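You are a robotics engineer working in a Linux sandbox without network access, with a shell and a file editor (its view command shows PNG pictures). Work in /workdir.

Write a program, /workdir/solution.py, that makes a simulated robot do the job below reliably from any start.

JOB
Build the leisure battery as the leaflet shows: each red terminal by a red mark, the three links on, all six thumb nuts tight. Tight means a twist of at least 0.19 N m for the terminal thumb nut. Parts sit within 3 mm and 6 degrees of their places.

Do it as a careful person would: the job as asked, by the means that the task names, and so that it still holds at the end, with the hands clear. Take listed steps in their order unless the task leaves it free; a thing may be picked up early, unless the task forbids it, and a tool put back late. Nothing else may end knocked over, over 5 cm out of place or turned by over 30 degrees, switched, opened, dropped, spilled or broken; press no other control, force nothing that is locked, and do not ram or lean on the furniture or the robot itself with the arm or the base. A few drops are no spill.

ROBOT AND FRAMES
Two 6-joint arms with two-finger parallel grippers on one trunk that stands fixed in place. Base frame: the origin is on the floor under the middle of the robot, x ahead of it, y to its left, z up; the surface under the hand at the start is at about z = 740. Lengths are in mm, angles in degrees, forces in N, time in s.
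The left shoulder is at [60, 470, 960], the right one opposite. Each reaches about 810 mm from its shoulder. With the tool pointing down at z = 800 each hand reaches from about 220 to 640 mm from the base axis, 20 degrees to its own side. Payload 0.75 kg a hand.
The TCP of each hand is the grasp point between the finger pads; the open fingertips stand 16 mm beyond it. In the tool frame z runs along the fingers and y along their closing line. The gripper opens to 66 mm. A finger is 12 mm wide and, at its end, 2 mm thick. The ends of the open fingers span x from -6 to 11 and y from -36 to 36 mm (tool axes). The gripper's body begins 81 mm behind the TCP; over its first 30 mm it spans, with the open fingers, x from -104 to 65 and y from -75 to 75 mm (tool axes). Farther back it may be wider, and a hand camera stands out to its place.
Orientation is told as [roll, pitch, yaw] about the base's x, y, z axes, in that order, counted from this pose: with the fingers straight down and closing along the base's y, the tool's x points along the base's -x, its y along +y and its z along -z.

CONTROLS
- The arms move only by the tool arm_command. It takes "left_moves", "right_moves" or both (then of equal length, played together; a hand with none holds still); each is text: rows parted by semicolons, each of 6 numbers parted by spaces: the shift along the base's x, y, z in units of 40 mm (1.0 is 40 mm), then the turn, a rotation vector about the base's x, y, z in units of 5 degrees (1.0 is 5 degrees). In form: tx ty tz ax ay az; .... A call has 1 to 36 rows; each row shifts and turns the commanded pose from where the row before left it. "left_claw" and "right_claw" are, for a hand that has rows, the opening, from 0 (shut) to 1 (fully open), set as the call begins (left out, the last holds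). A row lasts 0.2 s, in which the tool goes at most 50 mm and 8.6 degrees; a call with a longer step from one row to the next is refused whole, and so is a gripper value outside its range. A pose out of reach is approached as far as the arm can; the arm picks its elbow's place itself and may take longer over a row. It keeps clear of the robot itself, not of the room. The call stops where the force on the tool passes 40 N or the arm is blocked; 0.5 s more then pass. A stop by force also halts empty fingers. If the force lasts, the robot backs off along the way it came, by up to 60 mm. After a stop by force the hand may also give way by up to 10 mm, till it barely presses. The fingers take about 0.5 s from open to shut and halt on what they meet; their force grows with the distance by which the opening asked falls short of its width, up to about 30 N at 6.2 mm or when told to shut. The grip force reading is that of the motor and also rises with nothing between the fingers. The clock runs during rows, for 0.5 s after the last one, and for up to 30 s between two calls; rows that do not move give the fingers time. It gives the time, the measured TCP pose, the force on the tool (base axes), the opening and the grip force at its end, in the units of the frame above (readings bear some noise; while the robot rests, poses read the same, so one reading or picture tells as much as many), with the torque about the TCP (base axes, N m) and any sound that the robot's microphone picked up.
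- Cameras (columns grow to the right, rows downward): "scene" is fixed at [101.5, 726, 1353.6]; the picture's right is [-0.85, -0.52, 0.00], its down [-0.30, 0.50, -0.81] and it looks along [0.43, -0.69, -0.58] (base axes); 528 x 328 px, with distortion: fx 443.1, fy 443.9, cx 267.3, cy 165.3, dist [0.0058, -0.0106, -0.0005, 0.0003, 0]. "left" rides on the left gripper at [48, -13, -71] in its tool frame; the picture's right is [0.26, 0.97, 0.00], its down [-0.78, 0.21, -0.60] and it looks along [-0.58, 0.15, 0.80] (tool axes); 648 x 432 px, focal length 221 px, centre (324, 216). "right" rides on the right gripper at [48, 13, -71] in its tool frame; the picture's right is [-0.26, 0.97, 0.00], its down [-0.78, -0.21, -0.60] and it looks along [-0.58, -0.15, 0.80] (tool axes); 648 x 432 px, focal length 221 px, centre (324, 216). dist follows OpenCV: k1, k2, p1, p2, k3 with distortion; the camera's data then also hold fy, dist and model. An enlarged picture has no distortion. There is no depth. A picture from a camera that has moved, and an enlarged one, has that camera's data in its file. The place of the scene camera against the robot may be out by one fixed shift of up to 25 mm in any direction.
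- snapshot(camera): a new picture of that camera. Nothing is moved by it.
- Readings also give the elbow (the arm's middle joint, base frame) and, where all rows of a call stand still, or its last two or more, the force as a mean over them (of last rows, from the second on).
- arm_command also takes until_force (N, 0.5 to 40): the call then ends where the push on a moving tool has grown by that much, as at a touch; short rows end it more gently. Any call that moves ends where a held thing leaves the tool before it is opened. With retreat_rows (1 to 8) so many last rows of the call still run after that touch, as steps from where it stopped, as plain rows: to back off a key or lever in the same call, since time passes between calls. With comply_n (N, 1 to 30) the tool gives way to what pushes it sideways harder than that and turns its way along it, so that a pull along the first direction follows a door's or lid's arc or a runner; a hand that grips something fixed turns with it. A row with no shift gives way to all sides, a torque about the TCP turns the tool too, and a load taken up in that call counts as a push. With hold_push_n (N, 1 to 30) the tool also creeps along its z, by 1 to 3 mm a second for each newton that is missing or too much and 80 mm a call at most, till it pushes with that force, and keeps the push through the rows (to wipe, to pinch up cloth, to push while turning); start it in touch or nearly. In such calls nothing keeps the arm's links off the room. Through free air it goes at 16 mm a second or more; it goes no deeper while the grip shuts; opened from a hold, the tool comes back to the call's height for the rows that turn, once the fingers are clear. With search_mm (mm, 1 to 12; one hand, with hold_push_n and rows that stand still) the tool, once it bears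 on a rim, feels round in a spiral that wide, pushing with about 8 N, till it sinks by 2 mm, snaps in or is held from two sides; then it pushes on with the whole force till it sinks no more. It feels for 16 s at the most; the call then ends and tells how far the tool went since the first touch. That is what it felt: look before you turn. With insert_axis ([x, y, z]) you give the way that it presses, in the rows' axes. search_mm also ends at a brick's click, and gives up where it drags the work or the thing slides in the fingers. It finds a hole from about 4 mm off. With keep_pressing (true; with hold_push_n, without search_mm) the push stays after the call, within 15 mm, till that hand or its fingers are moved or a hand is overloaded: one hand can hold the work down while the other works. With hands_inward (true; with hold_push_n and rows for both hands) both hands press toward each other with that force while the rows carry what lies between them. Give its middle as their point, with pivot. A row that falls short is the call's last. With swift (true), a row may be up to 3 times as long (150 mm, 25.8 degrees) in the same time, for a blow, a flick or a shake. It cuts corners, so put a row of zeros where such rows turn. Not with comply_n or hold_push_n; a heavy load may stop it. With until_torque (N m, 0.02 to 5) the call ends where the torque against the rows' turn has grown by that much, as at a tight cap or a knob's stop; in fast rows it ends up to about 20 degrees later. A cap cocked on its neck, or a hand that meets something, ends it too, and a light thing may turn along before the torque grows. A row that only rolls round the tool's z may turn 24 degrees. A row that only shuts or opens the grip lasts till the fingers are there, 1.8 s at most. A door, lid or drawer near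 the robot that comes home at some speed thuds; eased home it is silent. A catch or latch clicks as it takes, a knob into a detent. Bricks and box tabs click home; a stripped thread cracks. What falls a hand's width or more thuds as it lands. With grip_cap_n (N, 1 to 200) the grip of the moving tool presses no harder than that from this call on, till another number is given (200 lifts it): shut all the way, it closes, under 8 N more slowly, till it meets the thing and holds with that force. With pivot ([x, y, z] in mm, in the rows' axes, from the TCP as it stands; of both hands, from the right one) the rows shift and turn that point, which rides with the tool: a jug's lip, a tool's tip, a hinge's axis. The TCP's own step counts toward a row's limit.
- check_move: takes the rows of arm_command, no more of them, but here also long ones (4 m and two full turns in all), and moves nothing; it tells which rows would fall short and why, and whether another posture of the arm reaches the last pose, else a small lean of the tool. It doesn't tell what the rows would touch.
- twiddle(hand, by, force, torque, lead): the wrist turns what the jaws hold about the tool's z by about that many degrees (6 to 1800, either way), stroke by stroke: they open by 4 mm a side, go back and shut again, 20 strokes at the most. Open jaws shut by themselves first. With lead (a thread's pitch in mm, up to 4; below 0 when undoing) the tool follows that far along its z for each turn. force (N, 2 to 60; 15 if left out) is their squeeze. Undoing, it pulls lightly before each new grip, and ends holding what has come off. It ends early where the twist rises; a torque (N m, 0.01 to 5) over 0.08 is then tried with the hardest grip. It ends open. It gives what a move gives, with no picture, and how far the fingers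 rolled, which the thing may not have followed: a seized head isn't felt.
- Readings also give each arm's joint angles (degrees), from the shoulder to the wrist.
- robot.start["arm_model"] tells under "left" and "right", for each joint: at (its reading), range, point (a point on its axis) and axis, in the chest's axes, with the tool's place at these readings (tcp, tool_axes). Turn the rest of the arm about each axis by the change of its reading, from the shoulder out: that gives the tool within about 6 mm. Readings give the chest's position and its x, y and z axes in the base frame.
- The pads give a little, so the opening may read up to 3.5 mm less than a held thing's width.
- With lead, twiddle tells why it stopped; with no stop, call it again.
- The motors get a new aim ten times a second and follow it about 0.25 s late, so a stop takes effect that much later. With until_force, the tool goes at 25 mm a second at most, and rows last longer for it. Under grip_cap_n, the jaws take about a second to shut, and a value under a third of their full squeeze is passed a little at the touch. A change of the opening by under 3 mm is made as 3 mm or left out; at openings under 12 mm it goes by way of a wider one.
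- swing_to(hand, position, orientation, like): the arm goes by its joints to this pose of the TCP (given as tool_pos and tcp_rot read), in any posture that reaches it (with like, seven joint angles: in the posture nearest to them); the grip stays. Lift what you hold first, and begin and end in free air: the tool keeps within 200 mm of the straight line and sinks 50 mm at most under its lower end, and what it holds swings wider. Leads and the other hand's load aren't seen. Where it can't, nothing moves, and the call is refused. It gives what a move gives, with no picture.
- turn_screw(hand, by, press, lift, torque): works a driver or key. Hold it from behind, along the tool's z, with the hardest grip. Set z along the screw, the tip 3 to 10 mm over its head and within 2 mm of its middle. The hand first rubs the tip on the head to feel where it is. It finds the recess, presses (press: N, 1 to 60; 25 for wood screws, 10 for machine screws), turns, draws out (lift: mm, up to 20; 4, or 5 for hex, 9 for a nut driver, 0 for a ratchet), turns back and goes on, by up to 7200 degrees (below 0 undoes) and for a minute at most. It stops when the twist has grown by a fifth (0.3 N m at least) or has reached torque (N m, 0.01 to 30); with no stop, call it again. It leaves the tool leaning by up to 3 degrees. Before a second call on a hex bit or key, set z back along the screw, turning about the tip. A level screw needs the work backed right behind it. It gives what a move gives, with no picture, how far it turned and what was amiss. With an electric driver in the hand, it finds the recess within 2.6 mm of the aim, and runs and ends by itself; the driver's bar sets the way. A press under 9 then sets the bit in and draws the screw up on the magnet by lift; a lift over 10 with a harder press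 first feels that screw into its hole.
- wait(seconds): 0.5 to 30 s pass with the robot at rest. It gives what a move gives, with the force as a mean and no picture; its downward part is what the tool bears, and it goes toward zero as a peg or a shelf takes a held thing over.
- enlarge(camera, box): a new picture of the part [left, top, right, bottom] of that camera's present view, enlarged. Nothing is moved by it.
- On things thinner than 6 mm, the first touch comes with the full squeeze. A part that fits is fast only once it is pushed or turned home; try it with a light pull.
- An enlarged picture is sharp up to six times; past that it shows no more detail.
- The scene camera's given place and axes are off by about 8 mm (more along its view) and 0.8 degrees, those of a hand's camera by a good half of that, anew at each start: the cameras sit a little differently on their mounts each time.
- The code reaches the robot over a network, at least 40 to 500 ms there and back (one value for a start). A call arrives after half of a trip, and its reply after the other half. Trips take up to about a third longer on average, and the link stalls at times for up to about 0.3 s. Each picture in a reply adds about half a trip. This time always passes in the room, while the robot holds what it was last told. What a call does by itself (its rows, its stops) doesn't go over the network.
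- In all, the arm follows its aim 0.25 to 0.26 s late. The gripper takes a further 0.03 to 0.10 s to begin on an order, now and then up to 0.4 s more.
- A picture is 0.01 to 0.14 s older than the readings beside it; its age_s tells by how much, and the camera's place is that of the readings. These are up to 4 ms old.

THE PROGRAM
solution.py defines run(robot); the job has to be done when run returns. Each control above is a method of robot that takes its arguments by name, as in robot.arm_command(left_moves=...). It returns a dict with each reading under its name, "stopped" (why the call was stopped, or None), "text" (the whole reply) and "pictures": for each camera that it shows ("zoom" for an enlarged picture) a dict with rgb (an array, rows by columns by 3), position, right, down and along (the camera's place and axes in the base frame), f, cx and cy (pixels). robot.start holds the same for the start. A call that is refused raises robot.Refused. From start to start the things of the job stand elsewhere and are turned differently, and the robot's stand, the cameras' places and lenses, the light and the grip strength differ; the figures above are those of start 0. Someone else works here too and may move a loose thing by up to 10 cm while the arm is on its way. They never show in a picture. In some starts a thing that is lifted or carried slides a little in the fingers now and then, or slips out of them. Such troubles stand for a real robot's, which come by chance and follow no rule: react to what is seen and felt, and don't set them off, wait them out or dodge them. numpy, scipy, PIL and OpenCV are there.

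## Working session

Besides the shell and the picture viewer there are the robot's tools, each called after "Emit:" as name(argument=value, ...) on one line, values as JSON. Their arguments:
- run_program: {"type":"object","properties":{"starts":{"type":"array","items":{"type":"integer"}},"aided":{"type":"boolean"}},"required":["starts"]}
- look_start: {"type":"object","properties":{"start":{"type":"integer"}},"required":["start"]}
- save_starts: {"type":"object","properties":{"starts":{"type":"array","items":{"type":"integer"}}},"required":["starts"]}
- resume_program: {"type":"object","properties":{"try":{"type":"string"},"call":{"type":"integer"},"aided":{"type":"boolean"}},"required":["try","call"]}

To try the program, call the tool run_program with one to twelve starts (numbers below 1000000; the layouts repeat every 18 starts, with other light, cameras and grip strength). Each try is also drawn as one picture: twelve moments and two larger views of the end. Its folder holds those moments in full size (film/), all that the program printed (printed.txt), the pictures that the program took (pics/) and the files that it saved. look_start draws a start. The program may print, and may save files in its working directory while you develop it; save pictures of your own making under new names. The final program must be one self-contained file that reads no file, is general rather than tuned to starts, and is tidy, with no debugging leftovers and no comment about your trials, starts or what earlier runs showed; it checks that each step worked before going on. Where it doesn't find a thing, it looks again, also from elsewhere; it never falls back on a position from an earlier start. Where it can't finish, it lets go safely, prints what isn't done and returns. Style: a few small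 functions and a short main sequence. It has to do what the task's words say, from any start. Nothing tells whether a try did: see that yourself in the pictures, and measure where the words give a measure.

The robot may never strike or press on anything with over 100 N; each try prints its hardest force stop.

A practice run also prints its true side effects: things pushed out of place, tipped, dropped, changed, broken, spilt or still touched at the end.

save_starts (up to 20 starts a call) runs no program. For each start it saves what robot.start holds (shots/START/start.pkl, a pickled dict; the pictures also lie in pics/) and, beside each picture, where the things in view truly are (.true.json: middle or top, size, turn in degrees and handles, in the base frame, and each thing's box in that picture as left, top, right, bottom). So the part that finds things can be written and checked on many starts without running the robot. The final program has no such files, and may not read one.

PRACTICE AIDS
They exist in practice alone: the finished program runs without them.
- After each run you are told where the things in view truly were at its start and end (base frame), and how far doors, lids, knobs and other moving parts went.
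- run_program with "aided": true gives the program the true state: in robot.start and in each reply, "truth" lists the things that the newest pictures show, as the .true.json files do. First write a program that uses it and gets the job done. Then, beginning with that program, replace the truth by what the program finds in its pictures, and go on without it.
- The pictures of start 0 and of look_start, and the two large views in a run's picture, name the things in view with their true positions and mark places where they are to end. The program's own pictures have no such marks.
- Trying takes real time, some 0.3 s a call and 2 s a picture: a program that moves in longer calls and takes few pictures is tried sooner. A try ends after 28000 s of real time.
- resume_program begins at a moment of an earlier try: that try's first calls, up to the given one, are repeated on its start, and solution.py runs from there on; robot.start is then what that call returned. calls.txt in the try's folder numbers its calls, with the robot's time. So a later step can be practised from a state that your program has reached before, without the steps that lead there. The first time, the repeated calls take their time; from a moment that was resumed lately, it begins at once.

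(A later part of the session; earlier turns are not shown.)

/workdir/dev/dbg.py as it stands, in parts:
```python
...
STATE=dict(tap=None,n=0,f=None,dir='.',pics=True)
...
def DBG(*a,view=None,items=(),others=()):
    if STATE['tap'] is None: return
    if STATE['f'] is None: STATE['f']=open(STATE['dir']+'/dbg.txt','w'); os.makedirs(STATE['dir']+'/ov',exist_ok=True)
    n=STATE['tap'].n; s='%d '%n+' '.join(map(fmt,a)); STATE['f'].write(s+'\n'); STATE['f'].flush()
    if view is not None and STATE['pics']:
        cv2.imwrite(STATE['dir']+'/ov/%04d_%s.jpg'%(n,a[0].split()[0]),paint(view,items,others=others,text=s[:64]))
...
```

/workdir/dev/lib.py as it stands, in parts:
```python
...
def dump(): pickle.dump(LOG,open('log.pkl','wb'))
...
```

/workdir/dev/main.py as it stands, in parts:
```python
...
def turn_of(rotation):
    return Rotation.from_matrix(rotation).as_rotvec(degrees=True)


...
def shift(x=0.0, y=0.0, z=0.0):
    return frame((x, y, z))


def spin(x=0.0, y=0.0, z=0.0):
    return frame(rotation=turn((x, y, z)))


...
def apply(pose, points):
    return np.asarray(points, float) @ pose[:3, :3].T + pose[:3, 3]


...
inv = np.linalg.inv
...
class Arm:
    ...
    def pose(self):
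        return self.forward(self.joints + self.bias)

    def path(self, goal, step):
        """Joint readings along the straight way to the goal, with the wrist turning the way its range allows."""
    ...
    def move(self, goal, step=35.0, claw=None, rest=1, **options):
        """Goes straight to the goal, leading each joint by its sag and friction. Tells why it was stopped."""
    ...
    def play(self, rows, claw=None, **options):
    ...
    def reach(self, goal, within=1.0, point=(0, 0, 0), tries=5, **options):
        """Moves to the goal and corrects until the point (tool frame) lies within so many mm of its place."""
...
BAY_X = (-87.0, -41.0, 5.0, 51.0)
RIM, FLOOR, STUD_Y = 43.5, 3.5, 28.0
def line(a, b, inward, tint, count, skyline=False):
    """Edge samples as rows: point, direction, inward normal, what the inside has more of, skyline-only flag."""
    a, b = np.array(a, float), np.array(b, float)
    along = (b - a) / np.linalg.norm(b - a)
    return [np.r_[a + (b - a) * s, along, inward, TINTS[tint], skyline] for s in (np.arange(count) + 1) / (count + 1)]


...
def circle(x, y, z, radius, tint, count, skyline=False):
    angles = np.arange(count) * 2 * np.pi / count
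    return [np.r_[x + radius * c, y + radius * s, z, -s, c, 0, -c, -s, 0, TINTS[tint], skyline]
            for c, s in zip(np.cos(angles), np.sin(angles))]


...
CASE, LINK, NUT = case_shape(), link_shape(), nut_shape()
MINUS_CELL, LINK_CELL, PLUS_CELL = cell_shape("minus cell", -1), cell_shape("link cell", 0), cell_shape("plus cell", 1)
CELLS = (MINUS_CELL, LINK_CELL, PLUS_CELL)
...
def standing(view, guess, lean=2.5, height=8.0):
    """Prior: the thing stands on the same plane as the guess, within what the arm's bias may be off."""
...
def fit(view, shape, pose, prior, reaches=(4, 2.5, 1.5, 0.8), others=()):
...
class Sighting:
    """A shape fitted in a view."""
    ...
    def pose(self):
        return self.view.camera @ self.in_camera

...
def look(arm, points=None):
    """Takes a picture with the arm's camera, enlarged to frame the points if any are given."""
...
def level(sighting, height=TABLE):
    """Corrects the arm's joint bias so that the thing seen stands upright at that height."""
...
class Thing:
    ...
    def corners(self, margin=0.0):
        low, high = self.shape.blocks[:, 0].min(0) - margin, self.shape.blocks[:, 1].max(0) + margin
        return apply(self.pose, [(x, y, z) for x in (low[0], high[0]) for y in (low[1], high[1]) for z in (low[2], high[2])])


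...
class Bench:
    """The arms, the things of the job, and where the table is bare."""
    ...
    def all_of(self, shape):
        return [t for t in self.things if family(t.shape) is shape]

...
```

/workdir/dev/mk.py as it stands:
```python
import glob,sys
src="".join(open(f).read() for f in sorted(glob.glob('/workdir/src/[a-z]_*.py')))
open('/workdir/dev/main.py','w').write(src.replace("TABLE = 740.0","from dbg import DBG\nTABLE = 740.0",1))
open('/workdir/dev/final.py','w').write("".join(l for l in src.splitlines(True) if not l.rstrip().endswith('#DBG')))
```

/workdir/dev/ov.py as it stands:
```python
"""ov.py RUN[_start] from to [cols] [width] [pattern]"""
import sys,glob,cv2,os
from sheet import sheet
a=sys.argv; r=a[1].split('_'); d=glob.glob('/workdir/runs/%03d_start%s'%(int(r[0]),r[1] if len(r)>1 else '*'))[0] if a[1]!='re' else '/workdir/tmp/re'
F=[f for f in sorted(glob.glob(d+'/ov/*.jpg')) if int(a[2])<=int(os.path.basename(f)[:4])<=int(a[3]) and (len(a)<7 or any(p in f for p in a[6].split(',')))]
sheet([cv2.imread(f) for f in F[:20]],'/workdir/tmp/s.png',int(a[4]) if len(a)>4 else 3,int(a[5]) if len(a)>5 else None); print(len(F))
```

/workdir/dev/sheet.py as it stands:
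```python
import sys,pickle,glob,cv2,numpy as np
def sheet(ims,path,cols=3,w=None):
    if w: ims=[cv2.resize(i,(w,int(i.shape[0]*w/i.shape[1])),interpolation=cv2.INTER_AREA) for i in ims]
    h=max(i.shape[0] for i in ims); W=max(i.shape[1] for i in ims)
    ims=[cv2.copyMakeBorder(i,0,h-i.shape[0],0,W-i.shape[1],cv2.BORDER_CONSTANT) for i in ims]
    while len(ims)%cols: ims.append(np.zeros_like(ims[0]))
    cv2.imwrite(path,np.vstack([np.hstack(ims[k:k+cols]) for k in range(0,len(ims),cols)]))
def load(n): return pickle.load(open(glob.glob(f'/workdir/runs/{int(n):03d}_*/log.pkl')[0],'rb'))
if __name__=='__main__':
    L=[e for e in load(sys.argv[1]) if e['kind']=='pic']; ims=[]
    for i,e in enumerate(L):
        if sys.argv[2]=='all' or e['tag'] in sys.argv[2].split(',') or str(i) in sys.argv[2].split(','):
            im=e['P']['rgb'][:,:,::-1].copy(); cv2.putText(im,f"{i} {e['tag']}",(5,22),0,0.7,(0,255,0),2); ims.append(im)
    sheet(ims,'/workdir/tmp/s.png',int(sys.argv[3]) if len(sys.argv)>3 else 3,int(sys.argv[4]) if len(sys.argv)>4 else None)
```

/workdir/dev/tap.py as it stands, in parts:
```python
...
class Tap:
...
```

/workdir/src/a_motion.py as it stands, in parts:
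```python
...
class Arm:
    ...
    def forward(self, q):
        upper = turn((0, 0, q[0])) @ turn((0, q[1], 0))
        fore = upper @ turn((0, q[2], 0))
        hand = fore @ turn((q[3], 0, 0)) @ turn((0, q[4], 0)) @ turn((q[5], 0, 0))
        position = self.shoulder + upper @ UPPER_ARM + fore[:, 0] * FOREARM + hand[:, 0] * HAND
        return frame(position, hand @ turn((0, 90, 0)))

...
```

View /workdir/tmp/s.png

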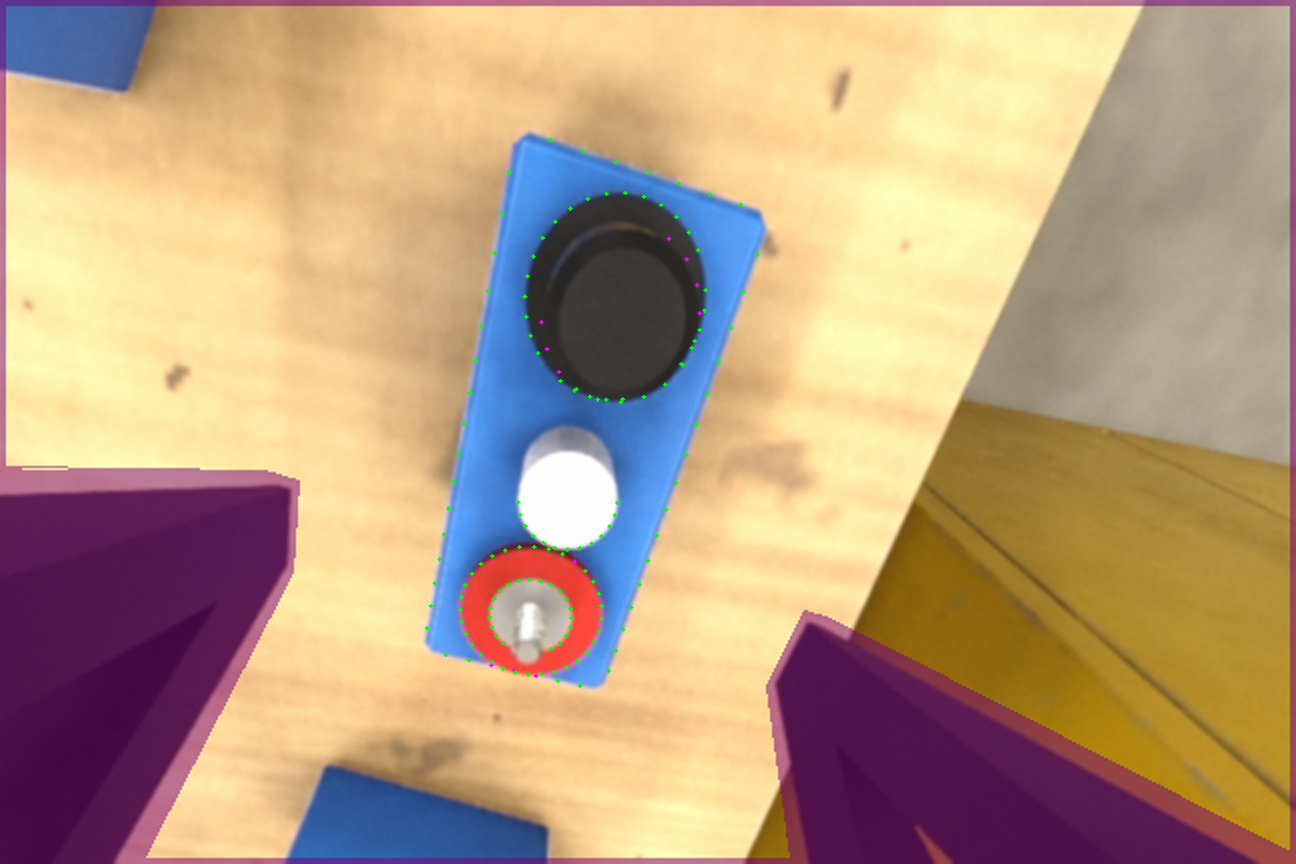

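```bash
cd /workdir; cat > dev/xp.py <<'E'
import sys,pickle
from main import *
import dbg
from tap import Tap
SH={s.name:s for s in (CASE,LINK,NUT,*CELLS)}
def save(B,path,*extra):
    pickle.dump(([{k:v for k,v in a.__dict__.items() if k not in('robot','reply')} for a in B.arms],[(t.shape.name,t.pose) for t in B.things],B.bare,*extra),open(path,'wb'))
def load(robot,path):
    A,T,bare,*extra=pickle.load(open(path,'rb')); B=Bench(robot)
    for a,d in zip(B.arms,A): d=dict(d); d.pop('robot',0); d.pop('reply',0); a.__dict__.update(d)
    B.things=[Thing(SH[n],p) for n,p in T]; B.bare=bare
    return (B,*extra)
def truth(robot,cam='scene'):
    r=robot.snapshot(camera=cam); return r.get('truth')
def short(r):
    t=r['text']; return ' | '.join(l for l in t.splitlines() if not l.startswith(('left_','right_','chest','t:')))[:400]
E
cat > solution.py <<'E'
import sys,pickle; sys.path[:0]=['/workdir/dev']
from xp import *
def run(robot):
    robot=dbg.STATE['tap']=Tap(robot); B,rel=load(robot,'/workdir/tmp/state.pkl'); L,R=B.arms
    cell=[t for t in B.things if t.shape is MINUS_CELL][0]; case=B.all_of(CASE)[0]
    seat=shift(BAY_X[0],0,FLOOR)
    def err(tag):
        e=inv(case.pose@seat)@L.pose@rel; r=L.reply
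        DBG(tag,'err',e[:3,3],turn_of(e[:3,:3]),'F',np.array(r['left_contact_force']),'gap',L.gap,'t',r['t'],r['stopped'],short(r))
    def see(tag):
        nonlocal rel
        v=look(L,np.vstack([apply(L.pose@rel,MINUS_CELL.edges[:,:3]),case.corners()[1::2]]))
        g=v.tool@rel; p=fit(v,cell.shape,g,standing(v,g,5,5)); s=Sighting(v,cell.shape,p); rel=inv(v.tool)@p
        o=[(cell.shape,p)]; c=fit(v,CASE,case.pose,standing(v,case.pose),(10,7,4,2.5,1.5,0.8),o); sc=Sighting(v,CASE,c,o)
        e=inv(c@seat)@p
        DBG(tag,s.share,s.count,sc.share,sc.count,'err',e[:3,3],turn_of(e[:3,:3]),'rel',rel[:3,3],view=v,items=[(cell.shape,p),(CASE,c)])
        level(sc); case.pose=sc.footing
    t=truth(robot); print(t[0])
    for off in ((0,0,0),(2,0,0),(-1.5,2,0),(0,-3,1),(3,3,2)):
        see('before')
        L.reach(case.pose@shift(BAY_X[0]+off[0],off[1],RIM+4)@spin(z=off[2])@inv(rel),0.8,rel[:3,3],step=10,tries=3); err('at %s'%(off,))
        z0=L.joints.copy(); lag=L.aim-L.joints
        L.play([np.zeros(6)]*3,hold_push_n=5,search_mm=5); err('search')
        see('after')
        DBG([(x['name'],x.get('middle',x.get('top')),x.get('turn')) for x in truth(robot) if 'cell' in x['name'] or 'case' in x['name']][:5] if off==(0,0,0) else '')
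        L.aim=L.joints+lag
        L.move(shift(z=25)@L.pose,step=8); err('up')
        L.reach(case.pose@shift(BAY_X[0],0,RIM+10)@inv(rel),2,rel[:3,3],step=10,tries=2); err('out')
E
python3 dev/mk.py; grep -v reach runs/012_start5/dbg.txt | tail -2; cat shots/5/pics/*scene*.true.json | head -c 700
```

```text
94 hover 0.91 94 0.92 141 err [-0.4  0.5 45.3] [ 0.  0. -0.] rel [-1.7  0.8 -2.8] [ 0.8  1.  -0.1]
96 hover 0.90 94 0.92 140 err [-0.9  0.6 45.5] [ 0.1  0.1 -0.1] rel [-1.7  0.9 -2.8] [ 0.8  1.  -0.1]
{"time_s": 0.0, "things": [{"name": "cell case", "centre": [500.0, 233.0, 764.0], "size": [228.0, 118.0, 49.0], "yaw": -78.0, "tilt": 0, "foot_top_z": [740.0, 789.0], "box": [187, 141, 274, 221]}, {"name": "minus end cell", "centre": [430.0, 565.0, 791.0], "size": [40.0, 90.0, 102.0], "yaw": -95.0, "tilt": 0, "foot_top_z": [740.0, 842.0], "box": [125, 246, 187, 318]}, {"name": "link cell", "centre": [342.0, 462.0, 789.0], "size": [40.0, 90.0, 98.0], "yaw": -118.0, "tilt": 0, "foot_top_z": [740.0, 838.0], "box": [213, 225, 259, 299]}, {"name": "link cell", "centre": [341.0, 284.0, 789.0], "size": [40.0, 90.0, 98.0], "yaw": -36.0, "tilt": 0, "foot_top_z": [740.0, 838.0], "box": [261, 178, 311,
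```

Emit:
resume_program(try="012_start5", call=101, aided=true)

```text
start 5: the program ran to its end; ended at 339 s after 45 calls; force stops 0; side effects: leisure cell is still touched; picture: runs/013_start5/film.png
truly, at the start (base frame, mm): cell case middle [500.0, 233.0, 764.0], turned -78.0 degrees; minus end cell middle [430.0, 565.0, 791.0], turned -95.0 degrees; link cell middle [342.0, 462.0, 789.0], turned -118.0 degrees; link cell middle [341.0, 284.0, 789.0], turned -36.0 degrees; plus end cell middle [603.0, 540.0, 791.0], turned -11.0 degrees; copper cell link middle [349.0, 178.0, 746.0], turned -52.0 degrees; copper cell link middle [479.0, 47.0, 746.0], turned -95.0 degrees; copper cell link middle [545.0, 8.0, 746.0], turned -105.0 degrees; terminal thumb nut middle [267.0, -125.0, 751.0], turned -123.0 degrees; terminal thumb nut middle [333.0, -85.0, 751.0], turned -7.0 degrees; terminal thumb nut middle [363.0, 5.0, 751.0], turned -109.0 degrees; terminal thumb nut middle [415.0, -13.0, 751.0], turned -55.0 degrees; terminal thumb nut middle [525.0, -141.0, 751.0], turned 28.0 degrees; terminal thumb nut middle [488.0, -23.0, 751.0], turned 12.0 degrees; large burner lid middle [380.0, -240.0, 747.0], turned -90.0 degrees; small burner crown middle [366.0, -327.0, 750.0], turned -130.0 degrees
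truly, at the end (base frame, mm): cell case middle [485.0, 236.0, 764.0], turned -71.0 degrees; minus end cell middle [463.0, 317.0, 850.0], turned -71.0 degrees; link cell middle [342.0, 462.0, 789.0], turned -118.0 degrees; link cell middle [341.0, 284.0, 789.0], turned -36.0 degrees; plus end cell middle [603.0, 540.0, 791.0], turned -11.0 degrees; copper cell link middle [349.0, 178.0, 746.0], turned -52.0 degrees; copper cell link middle [479.0, 47.0, 746.0], turned -95.0 degrees; copper cell link middle [545.0, 8.0, 746.0], turned -105.0 degrees; terminal thumb nut middle [267.0, -125.0, 751.0], turned -123.0 degrees; terminal thumb nut middle [333.0, -85.0, 751.0], turned -7.0 degrees; terminal thumb nut middle [363.0, 5.0, 751.0], turned -109.0 degrees; terminal thumb nut middle [415.0, -13.0, 751.0], turned -55.0 degrees; terminal thumb nut middle [525.0, -141.0, 751.0], turned 28.0 degrees; terminal thumb nut middle [488.0, -23.0, 751.0], turned 12.0 degrees; battery leaflet middle [726.0, 107.0, 873.0], turned -81.0 degrees; small burner crown middle [366.0, -327.0, 750.0], turned -130.0 degrees
{'name': 'cell case', 'centre': [500.0, 233.0, 764.0], 'size': [228.0, 118.0, 49.0], 'yaw': -78.0, 'tilt': 0, 'foot_top_z': [740.0, 789.0]}
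```

```bash
cd /workdir; grep -v reach runs/013_start5/dbg.txt | cut -c1-420; python3 dev/ov.py 13 0 100 3 500
```

```text
2 before 0.91 94 0.92 141 err [-1.2 -0.4 45.9] [0.1 0.2 0.1] rel [  1.1   1.7 101.8]
5 at (0, 0, 0) err [ 0.   1.1 43.1] [ 0.1 -0.2 -0. ] F [ 0.3 -0.5 -3.7] gap 15.50 t 204.80 None left joints allow a turn about the tool's z of: [200.0, -140.0]
6 search err [-2.3 -7.2 -0.9] [ 0.6 -0.   2. ] F [-2.5  4.3  0.7] gap 15.50 t 224.60 None left joints allow a turn about the tool's z of: [200.0, -140.0] | the left tool went since the first touch: [-9.9, 0.6, -0.6]
7 after 0.89 96 0.85 86 err [-0.2  0.7 -0. ] [ 1.2  0.5 -0. ] rel [  0.    2.3 101.5]
8 [('cell case', None, None), ('minus end cell', None, None), ('link cell', None, None), ('link cell', None, None), ('plus end cell', None, None)]
9 up err [ 0.9 -3.4 19.6] [ 0.5  0.8 -0.1] F [  2.5   0.9 -11. ] gap 15.50 t 227.60 None left joints allow a turn about the tool's z of: [200.0, -140.0]
11 out err [ 1.1 -1.  52.3] [-0.2 -0.2 -0.2] F [-2.6  0.9 -7.6] gap 15.50 t 230.80 None left joints allow a turn about the tool's z of: [200.0, -140.0]
12 before 0.89 99 0.93 148 err [-0.5  3.7 51.8] [1.2 0.1 0.1] rel [ -2.2   2.7 101.5]
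15 at (2, 0, 0) err [ 2.5 -1.8 44. ] [-0.4 -0.1  0.1] F [-3.5  0.9 -6.9] gap 15.50 t 235.10 None left joints allow a turn about the tool's z of: [200.0, -140.0]
16 search err [ 7.9  9.2 36.4] [ 0.2 -0.9 -1.2] F [ 2.4 -0.5  2.8] gap 15.10 t 253.60 None left joints allow a turn about the tool's z of: [200.0, -140.0] | the left tool went since the first touch: [7.1, 0.8, -0.2]
17 after 0.85 103 0.89 136 err [ 8.1 11.2 37.8] [ 1.4 -1.5  6.3] rel [ -4.1   1.8 100.7]
17 
18 up err [ 3.4  5.8 53.2] [ 0.4 -0.6  6.6] F [ 2.1 -0.3 -8.5] gap 15.10 t 256.00 None left joints allow a turn about the tool's z of: [200.0, -140.0]
20 out err [ 1.  -1.  50.9] [-0.2 -0.2 -0.1] F [ 0.  -0.3 -6.1] gap 15.10 t 258.70 None left joints allow a turn about the tool's z of: [190.0, -150.0]
21 before 0.85 104 0.89 151 err [ 0.4 -1.1 50.5] [-0.1 -0.2 -0. ] rel [ -4.3   1.7 100.7]
24 at (-1.5, 2, 0) err [-0.8  2.7 43.6] [ 0.1 -0.  -0.1] F [-4.1  1.7 -5.1] gap 15.10 t 263.20 None left joints allow a turn about the tool's z of: [190.0, -150.0]
25 search err [-0.2  8.1 31.5] [ 1.   0.4 -3.4] F [4.1 2.2 0.8] gap 15.10 t 281.40 None left joints allow a turn about the tool's z of: [190.0, -150.0] | the left tool went since the first touch: [0.1, 1.3, -5.3]
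26 after 0.84 103 0.86 138 err [-0.3 21.8 33.6] [ 9.9 -0.   0.4] rel [-17.6   3.6  98.4]
26 
27 up err [ 4.2 10.  57.2] [ 8.9 -0.3  0.4] F [ 1.3 -0.5 -9.3] gap 15.10 t 283.90 None left joints allow a turn about the tool's z of: [190.0, -150.0]
28 out err [ 1.6  0.5 51.3] [ 0.5 -0.5 -0. ] F [-5.1  1.4 -6. ] gap 15.10 t 285.30 None left joints allow a turn about the tool's z of: [190.0, -160.0]
29 before 0.86 114 0.88 117 err [ 1.3  1.7 51.1] [ 0.6 -1.  -0.5] rel [-17.7   2.9  98.1]
32 at (0, -3, 1) err [ 1.8 -2.8 43.4] [-0.1 -0.5  0.9] F [ 1.5 -1.1 -5.3] gap 15.10 t 289.70 None left joints allow a turn about the tool's z of: [190.0, -160.0]
33 search err [ 1.1 -5.5 37. ] [ 1.6 -1.6  0.8] F [ 0.9 -0.3 -3.3] gap 15.10 t 308.20 None left joints allow a turn about the tool's z of: [190.0, -160.0] | the left tool went since the first touch: [-6.8, 1.3, 1.1]
34 after 0.83 109 0.87 114 err [ 3.3  0.1 37.6] [ 2.  -2.7  2.4] rel [-19.2   1.3  97.6]
34 
35 up err [-2.1 -7.  51.4] [ 0.5 -1.6  2.5] F [ 1.9 -0.8 -9.9] gap 15.10 t 310.60 None left joints allow a turn about the tool's z of: [190.0, -150.0]
36 out err [ 0.6  0.4 52.3] [ 0.3 -0.  -0.2] F [-5.7  2.1 -5.8] gap 15.10 t 311.90 None left joints allow a turn about the tool's z of: [190.0, -160.0]
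37 before 0.84 109 0.93 112 err [ 0.   1.3 52.2] [ 0.4 -0.1 -0.4] rel [-19.2   1.1  97.6]
40 at (3, 3, 2) err [ 2.2  0.4 44.1] [-0.4  0.2  2. ] F [ 1.1 -0.1 -9.2] gap 15.10 t 316.30 None left joints allow a turn about the tool's z of: [190.0, -150.0]
41 search err [ 0.4 -2.3 -1.9] [ 1.2 -0.4  0.9] F [ 3.2 -1.   5.7] gap 15.10 t 332.90 stopped in row 3 (left hand): it sank and bears again, or is held from two sides; the commanded pose is now the measured one left joints allow a turn about the tool's z of: [190.0, -160.0] | the left tool went since the first touch: [-5.5, 3.0, -37.9] | stopped in row 3 (left hand): it sank and bears again, or is held from two sides
42 after 0.86 112 0.98 93 err [-0.4  0.9 -0.2] [ 0.7  0.3 -0.4] rel [-18.4   1.3  97.8]
42 
43 up err [-3.8 -6.   9.3] [-0.5  0.9  0.1] F [ 2.8 -1.8 -9.7] gap 15.10 t 335.30 None left joints allow a turn about the tool's z of: [190.0, -160.0]
45 out err [ 0.5  0.6 51.3] [ 0.1 -0.   0.1] F [-5.   1.6 -6.7] gap 15.10 t 338.70 None left joints allow a turn about the tool's z of: [190.0, -150.0]
10
```

View /workdir/tmp/s.png

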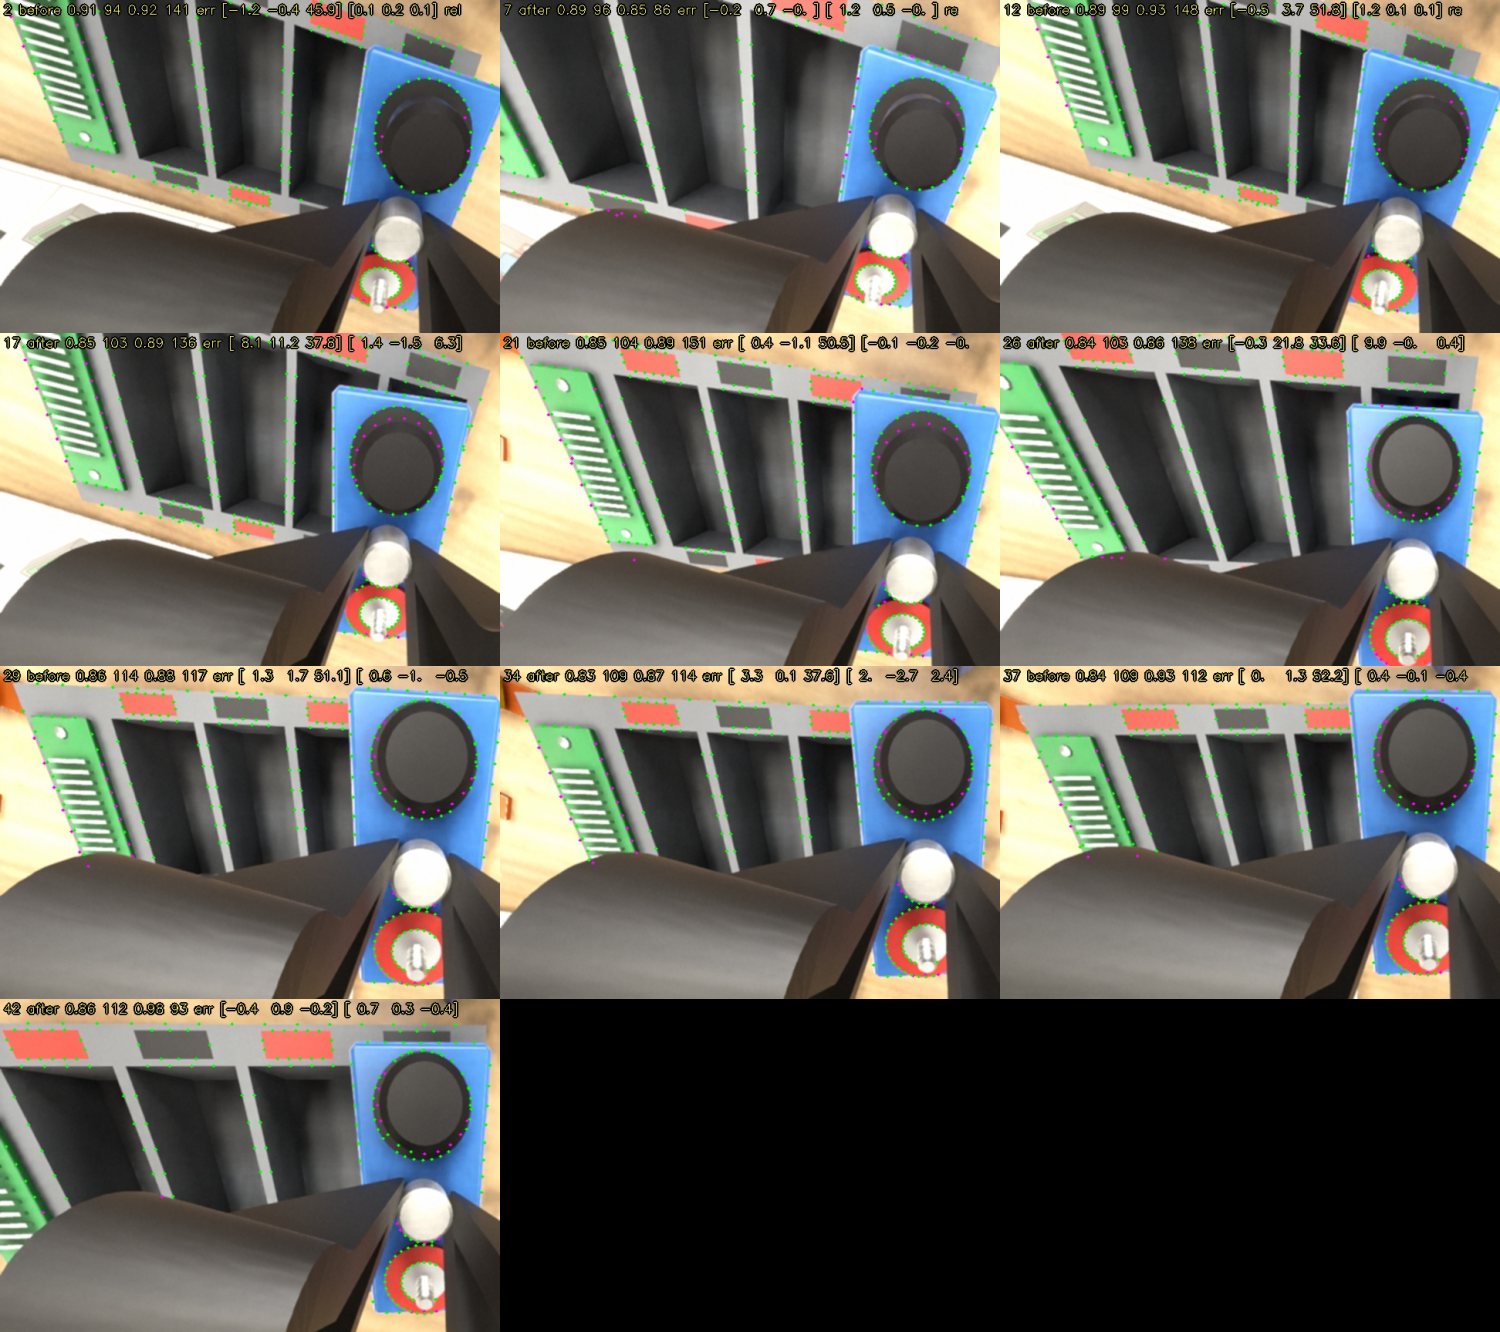

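```bash
cd /workdir; cat > solution.py <<'E'
import sys,pickle; sys.path[:0]=['/workdir/dev']
from xp import *
def run(robot):
    robot=dbg.STATE['tap']=Tap(robot); B,rel=load(robot,'/workdir/tmp/state.pkl'); L,R=B.arms
    L.move(shift(z=25)@L.pose,step=8)
    rng=np.random.default_rng(1); base=L.aim.copy(); log=[]
    def go(aim,n,rest):
        rows=[]; told=L.forward(L.aim)
        for s in np.arange(1,n+1)/n:
            pose=L.forward(L.aim+(aim-L.aim)*s)
            rows.append(np.r_[(pose[:3,3]-told[:3,3])/40,turn_of(pose[:3,:3]@told[:3,:3].T)/5]); told=pose
        L.aim=aim; L.play(rows+[np.zeros(6)]*rest); log.append((n,rest,aim.copy(),L.joints.copy()))
    for n,rest in ((1,1),(3,1),(6,1),(3,5)):
        for k in range(45):
            go(L.aim+(base-L.aim)*0.4+rng.normal(size=6)*np.array([0.3,0.9,0.5,0.5,0.5,0.5]),n,rest)
    pickle.dump(log,open('/workdir/tmp/fine.pkl','wb'))
E
python3 dev/mk.py
```

```text
(no output)
```

Emit:
resume_program(try="012_start5", call=101)

```text
start 5: the program ran to its end; ended at 546 s after 181 calls; force stops 0; side effects: leisure cell is still touched; picture: runs/014_start5/film.png
truly, at the start (base frame, mm): cell case middle [500.0, 233.0, 764.0], turned -78.0 degrees; minus end cell middle [430.0, 565.0, 791.0], turned -95.0 degrees; link cell middle [342.0, 462.0, 789.0], turned -118.0 degrees; link cell middle [341.0, 284.0, 789.0], turned -36.0 degrees; plus end cell middle [603.0, 540.0, 791.0], turned -11.0 degrees; copper cell link middle [349.0, 178.0, 746.0], turned -52.0 degrees; copper cell link middle [479.0, 47.0, 746.0], turned -95.0 degrees; copper cell link middle [545.0, 8.0, 746.0], turned -105.0 degrees; terminal thumb nut middle [267.0, -125.0, 751.0], turned -123.0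 degrees; terminal thumb nut middle [333.0, -85.0, 751.0], turned -7.0 degrees; terminal thumb nut middle [363.0, 5.0, 751.0], turned -109.0 degrees; terminal thumb nut middle [415.0, -13.0, 751.0], turned -55.0 degrees; terminal thumb nut middle [525.0, -141.0, 751.0], turned 28.0 degrees; terminal thumb nut middle [488.0, -23.0, 751.0], turned 12.0 degrees; large burner lid middle [380.0, -240.0, 747.0], turned -90.0 degrees; small burner crown middle [366.0, -327.0, 750.0], turned -130.0 degrees
truly, at the end (base frame, mm): cell case middle [500.0, 233.0, 764.0], turned -78.0 degrees; minus end cell middle [477.0, 318.0, 876.0], turned -77.0 degrees; link cell middle [342.0, 462.0, 789.0], turned -118.0 degrees; link cell middle [341.0, 284.0, 789.0], turned -36.0 degrees; plus end cell middle [603.0, 540.0, 791.0], turned -11.0 degrees; copper cell link middle [479.0, 47.0, 746.0], turned -95.0 degrees; copper cell link middle [545.0, 8.0, 746.0], turned -105.0 degrees; terminal thumb nut middle [267.0, -125.0, 751.0], turned -123.0 degrees; terminal thumb nut middle [333.0, -85.0, 751.0], turned -7.0 degrees; terminal thumb nut middle [363.0, 5.0, 751.0], turned -109.0 degrees; terminal thumb nut middle [415.0, -13.0, 751.0], turned -55.0 degrees; terminal thumb nut middle [525.0, -141.0, 751.0], turned 28.0 degrees; terminal thumb nut middle [488.0, -23.0, 751.0], turned 12.0 degrees; battery leaflet middle [726.0, 107.0, 873.0], turned -81.0 degrees; small burner crown middle [366.0, -327.0, 750.0], turned -130.0 degrees; large burner lid middle [380.0, -240.0, 747.0], turned -90.0 degrees
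```

```bash
cd /workdir; cat > tmp/p1.py <<'E'
import pickle,numpy as np,cv2
log=pickle.load(open('/workdir/tmp/fine.pkl','rb'))
N=np.array([(l[0],l[1]) for l in log]); A=np.array([l[2] for l in log]); Q=np.array([l[3] for l in log])
im=np.full((4*250,6*250,3),255,np.uint8)
for g in range(4):
  for j in range(6):
    i=np.arange(g*45+1,g*45+45); dq=Q[i,j]-Q[i-1,j]; lag=A[i,j]-Q[i,j]-np.mean(A[:,j]-Q[:,j]); o=np.array([j*250+125,g*250+125])
    cv2.line(im,tuple((o-(120,0)).tolist()),tuple((o+(120,0)).tolist()),(200,200,200)); cv2.line(im,tuple((o-(0,120)).tolist()),tuple((o+(0,120)).tolist()),(200,200,200))
    for t in(-1,-.5,.5,1): cv2.circle(im,(int(o[0]),int(o[1]-t*100)),2,(0,0,255),-1); cv2.circle(im,(int(o[0]+t*80),int(o[1])),2,(0,0,255),-1)
    for a,b in zip(dq,lag): cv2.circle(im,(int(o[0]+np.clip(a*80,-122,122)),int(o[1]-b*100)),2,(0,0,0),-1)
    cv2.putText(im,f'j{j} {N[i[0]]}',(j*250+3,g*250+14),0,0.5,(255,0,0))
cv2.imwrite('/workdir/tmp/s.png',im)
E
python3 tmp/p1.py
```

```text
(no output)
```

View /workdir/tmp/s.png

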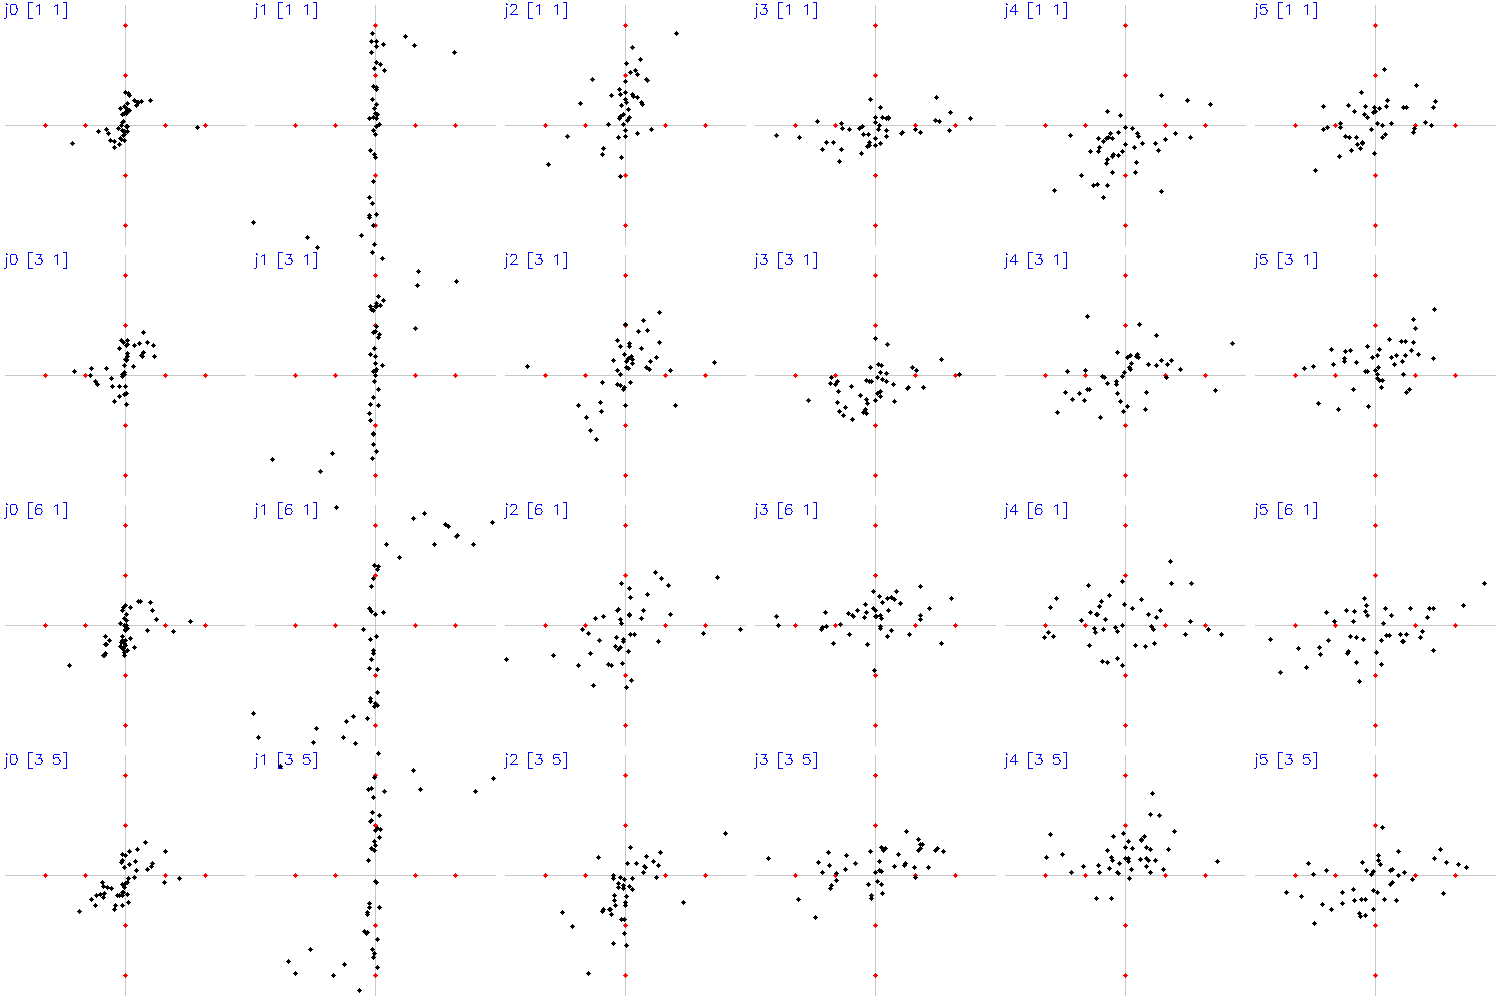

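```bash
cd /workdir; cat > solution.py <<'E'
import sys,pickle; sys.path[:0]=['/workdir/dev']
from xp import *
def run(robot):
    robot=dbg.STATE['tap']=Tap(robot); B,rel=load(robot,'/workdir/tmp/state.pkl'); L,R=B.arms
    cell=[t for t in B.things if t.shape is MINUS_CELL][0]; case=B.all_of(CASE)[0]
    seat=shift(BAY_X[0],0,FLOOR); rng=np.random.default_rng(2)
    def err(tag):
        e=inv(case.pose@seat)@L.pose@rel; r=L.reply
        DBG(tag,'err',e[:3,3],turn_of(e[:3,:3]),'F',np.array(r['left_contact_force']))
    def see(tag):
        nonlocal rel
        v=look(L,np.vstack([apply(L.pose@rel,MINUS_CELL.edges[:,:3]),case.corners()[1::2]]))
        g=v.tool@rel; p=fit(v,cell.shape,g,standing(v,g,5,5)); s=Sighting(v,cell.shape,p); rel=inv(v.tool)@p
        o=[(cell.shape,p)]; c=fit(v,CASE,case.pose,standing(v,case.pose),(10,7,4,2.5,1.5,0.8),o); sc=Sighting(v,CASE,c,o)
        e=inv(c@seat)@p; was=case.pose
        level(sc); case.pose=sc.footing
        DBG(tag,s.share,sc.share,'err',e[:3,3],turn_of(e[:3,:3]),'rel',rel[:3,3],'case moved',(case.pose-was)[:2,3],view=v,items=[(cell.shape,p),(CASE,c)])
    def goal(x,y,z,a=0,b=0,c=0): return case.pose@shift(BAY_X[0]+x,y,RIM+z)@spin(a,b,c)@inv(rel)
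    for k in range(20):
        see('top'); off=rng.normal(size=3)*(1,1,0.5) if k<10 else rng.normal(size=3)*(1.5,1.5,1)
        DBG('---- trial',k,off)
        if k<10:
            L.reach(goal(off[0],off[1],3,c=off[2]),1,rel[:3,3],step=10,tries=3); see('before')
            L.move(goal(off[0],off[1],-14,c=off[2]),step=4); see('after')
        else:
            a,b=-3,5     # the +x,+y corner is lowest
            L.reach(goal(off[0]-3,off[1]-3,8,a,b,off[2]),1.5,rel[:3,3],step=10,tries=2); err('before')
            L.move(goal(off[0]-3,off[1]-3,-2,a,b,off[2]),step=4,rest=0); err('dip')
            L.move(goal(off[0]+3,off[1]+3,-4,a,b,off[2]),step=2,rest=0); err('push')
            L.move(goal(off[0]+1.5,off[1]+1.5,-16,0,0,off[2]),step=3); see('after')
        L.move(goal(0,0,14),step=8); L.reach(goal(0,0,8),2,rel[:3,3],step=10,tries=2)
E
python3 dev/mk.py
```

```text
(no output)
```

Emit:
resume_program(try="012_start5", call=101)

```text
start 5: the program ran to its end; ended at 436 s after 182 calls; force stops 0; side effects: leisure cell is still touched; picture: runs/015_start5/film.png
truly, at the start (base frame, mm): cell case middle [500.0, 233.0, 764.0], turned -78.0 degrees; minus end cell middle [430.0, 565.0, 791.0], turned -95.0 degrees; link cell middle [342.0, 462.0, 789.0], turned -118.0 degrees; link cell middle [341.0, 284.0, 789.0], turned -36.0 degrees; plus end cell middle [603.0, 540.0, 791.0], turned -11.0 degrees; copper cell link middle [349.0, 178.0, 746.0], turned -52.0 degrees; copper cell link middle [479.0, 47.0, 746.0], turned -95.0 degrees; copper cell link middle [545.0, 8.0, 746.0], turned -105.0 degrees; terminal thumb nut middle [267.0, -125.0, 751.0], turned -123.0 degrees; terminal thumb nut middle [333.0, -85.0, 751.0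], turned -7.0 degrees; terminal thumb nut middle [363.0, 5.0, 751.0], turned -109.0 degrees; terminal thumb nut middle [415.0, -13.0, 751.0], turned -55.0 degrees; terminal thumb nut middle [525.0, -141.0, 751.0], turned 28.0 degrees; terminal thumb nut middle [488.0, -23.0, 751.0], turned 12.0 degrees; large burner lid middle [380.0, -240.0, 747.0], turned -90.0 degrees; small burner crown middle [366.0, -327.0, 750.0], turned -130.0 degrees
truly, at the end (base frame, mm): cell case middle [498.0, 229.0, 764.0], turned -76.0 degrees; minus end cell middle [475.0, 314.0, 846.0], turned -76.0 degrees; link cell middle [342.0, 462.0, 789.0], turned -118.0 degrees; link cell middle [341.0, 284.0, 789.0], turned -36.0 degrees; plus end cell middle [603.0, 540.0, 791.0], turned -11.0 degrees; copper cell link middle [479.0, 47.0, 746.0], turned -95.0 degrees; copper cell link middle [545.0, 8.0, 746.0], turned -105.0 degrees; terminal thumb nut middle [267.0, -125.0, 751.0], turned -123.0 degrees; terminal thumb nut middle [333.0, -85.0, 751.0], turned -7.0 degrees; terminal thumb nut middle [363.0, 5.0, 751.0], turned -109.0 degrees; terminal thumb nut middle [415.0, -13.0, 751.0], turned -55.0 degrees; terminal thumb nut middle [525.0, -141.0, 751.0], turned 28.0 degrees; terminal thumb nut middle [488.0, -23.0, 751.0], turned 12.0 degrees; battery leaflet middle [726.0, 107.0, 873.0], turned -81.0 degrees; small burner crown middle [366.0, -327.0, 750.0], turned -130.0 degrees; large burner lid middle [380.0, -240.0, 747.0], turned -90.0 degrees
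```

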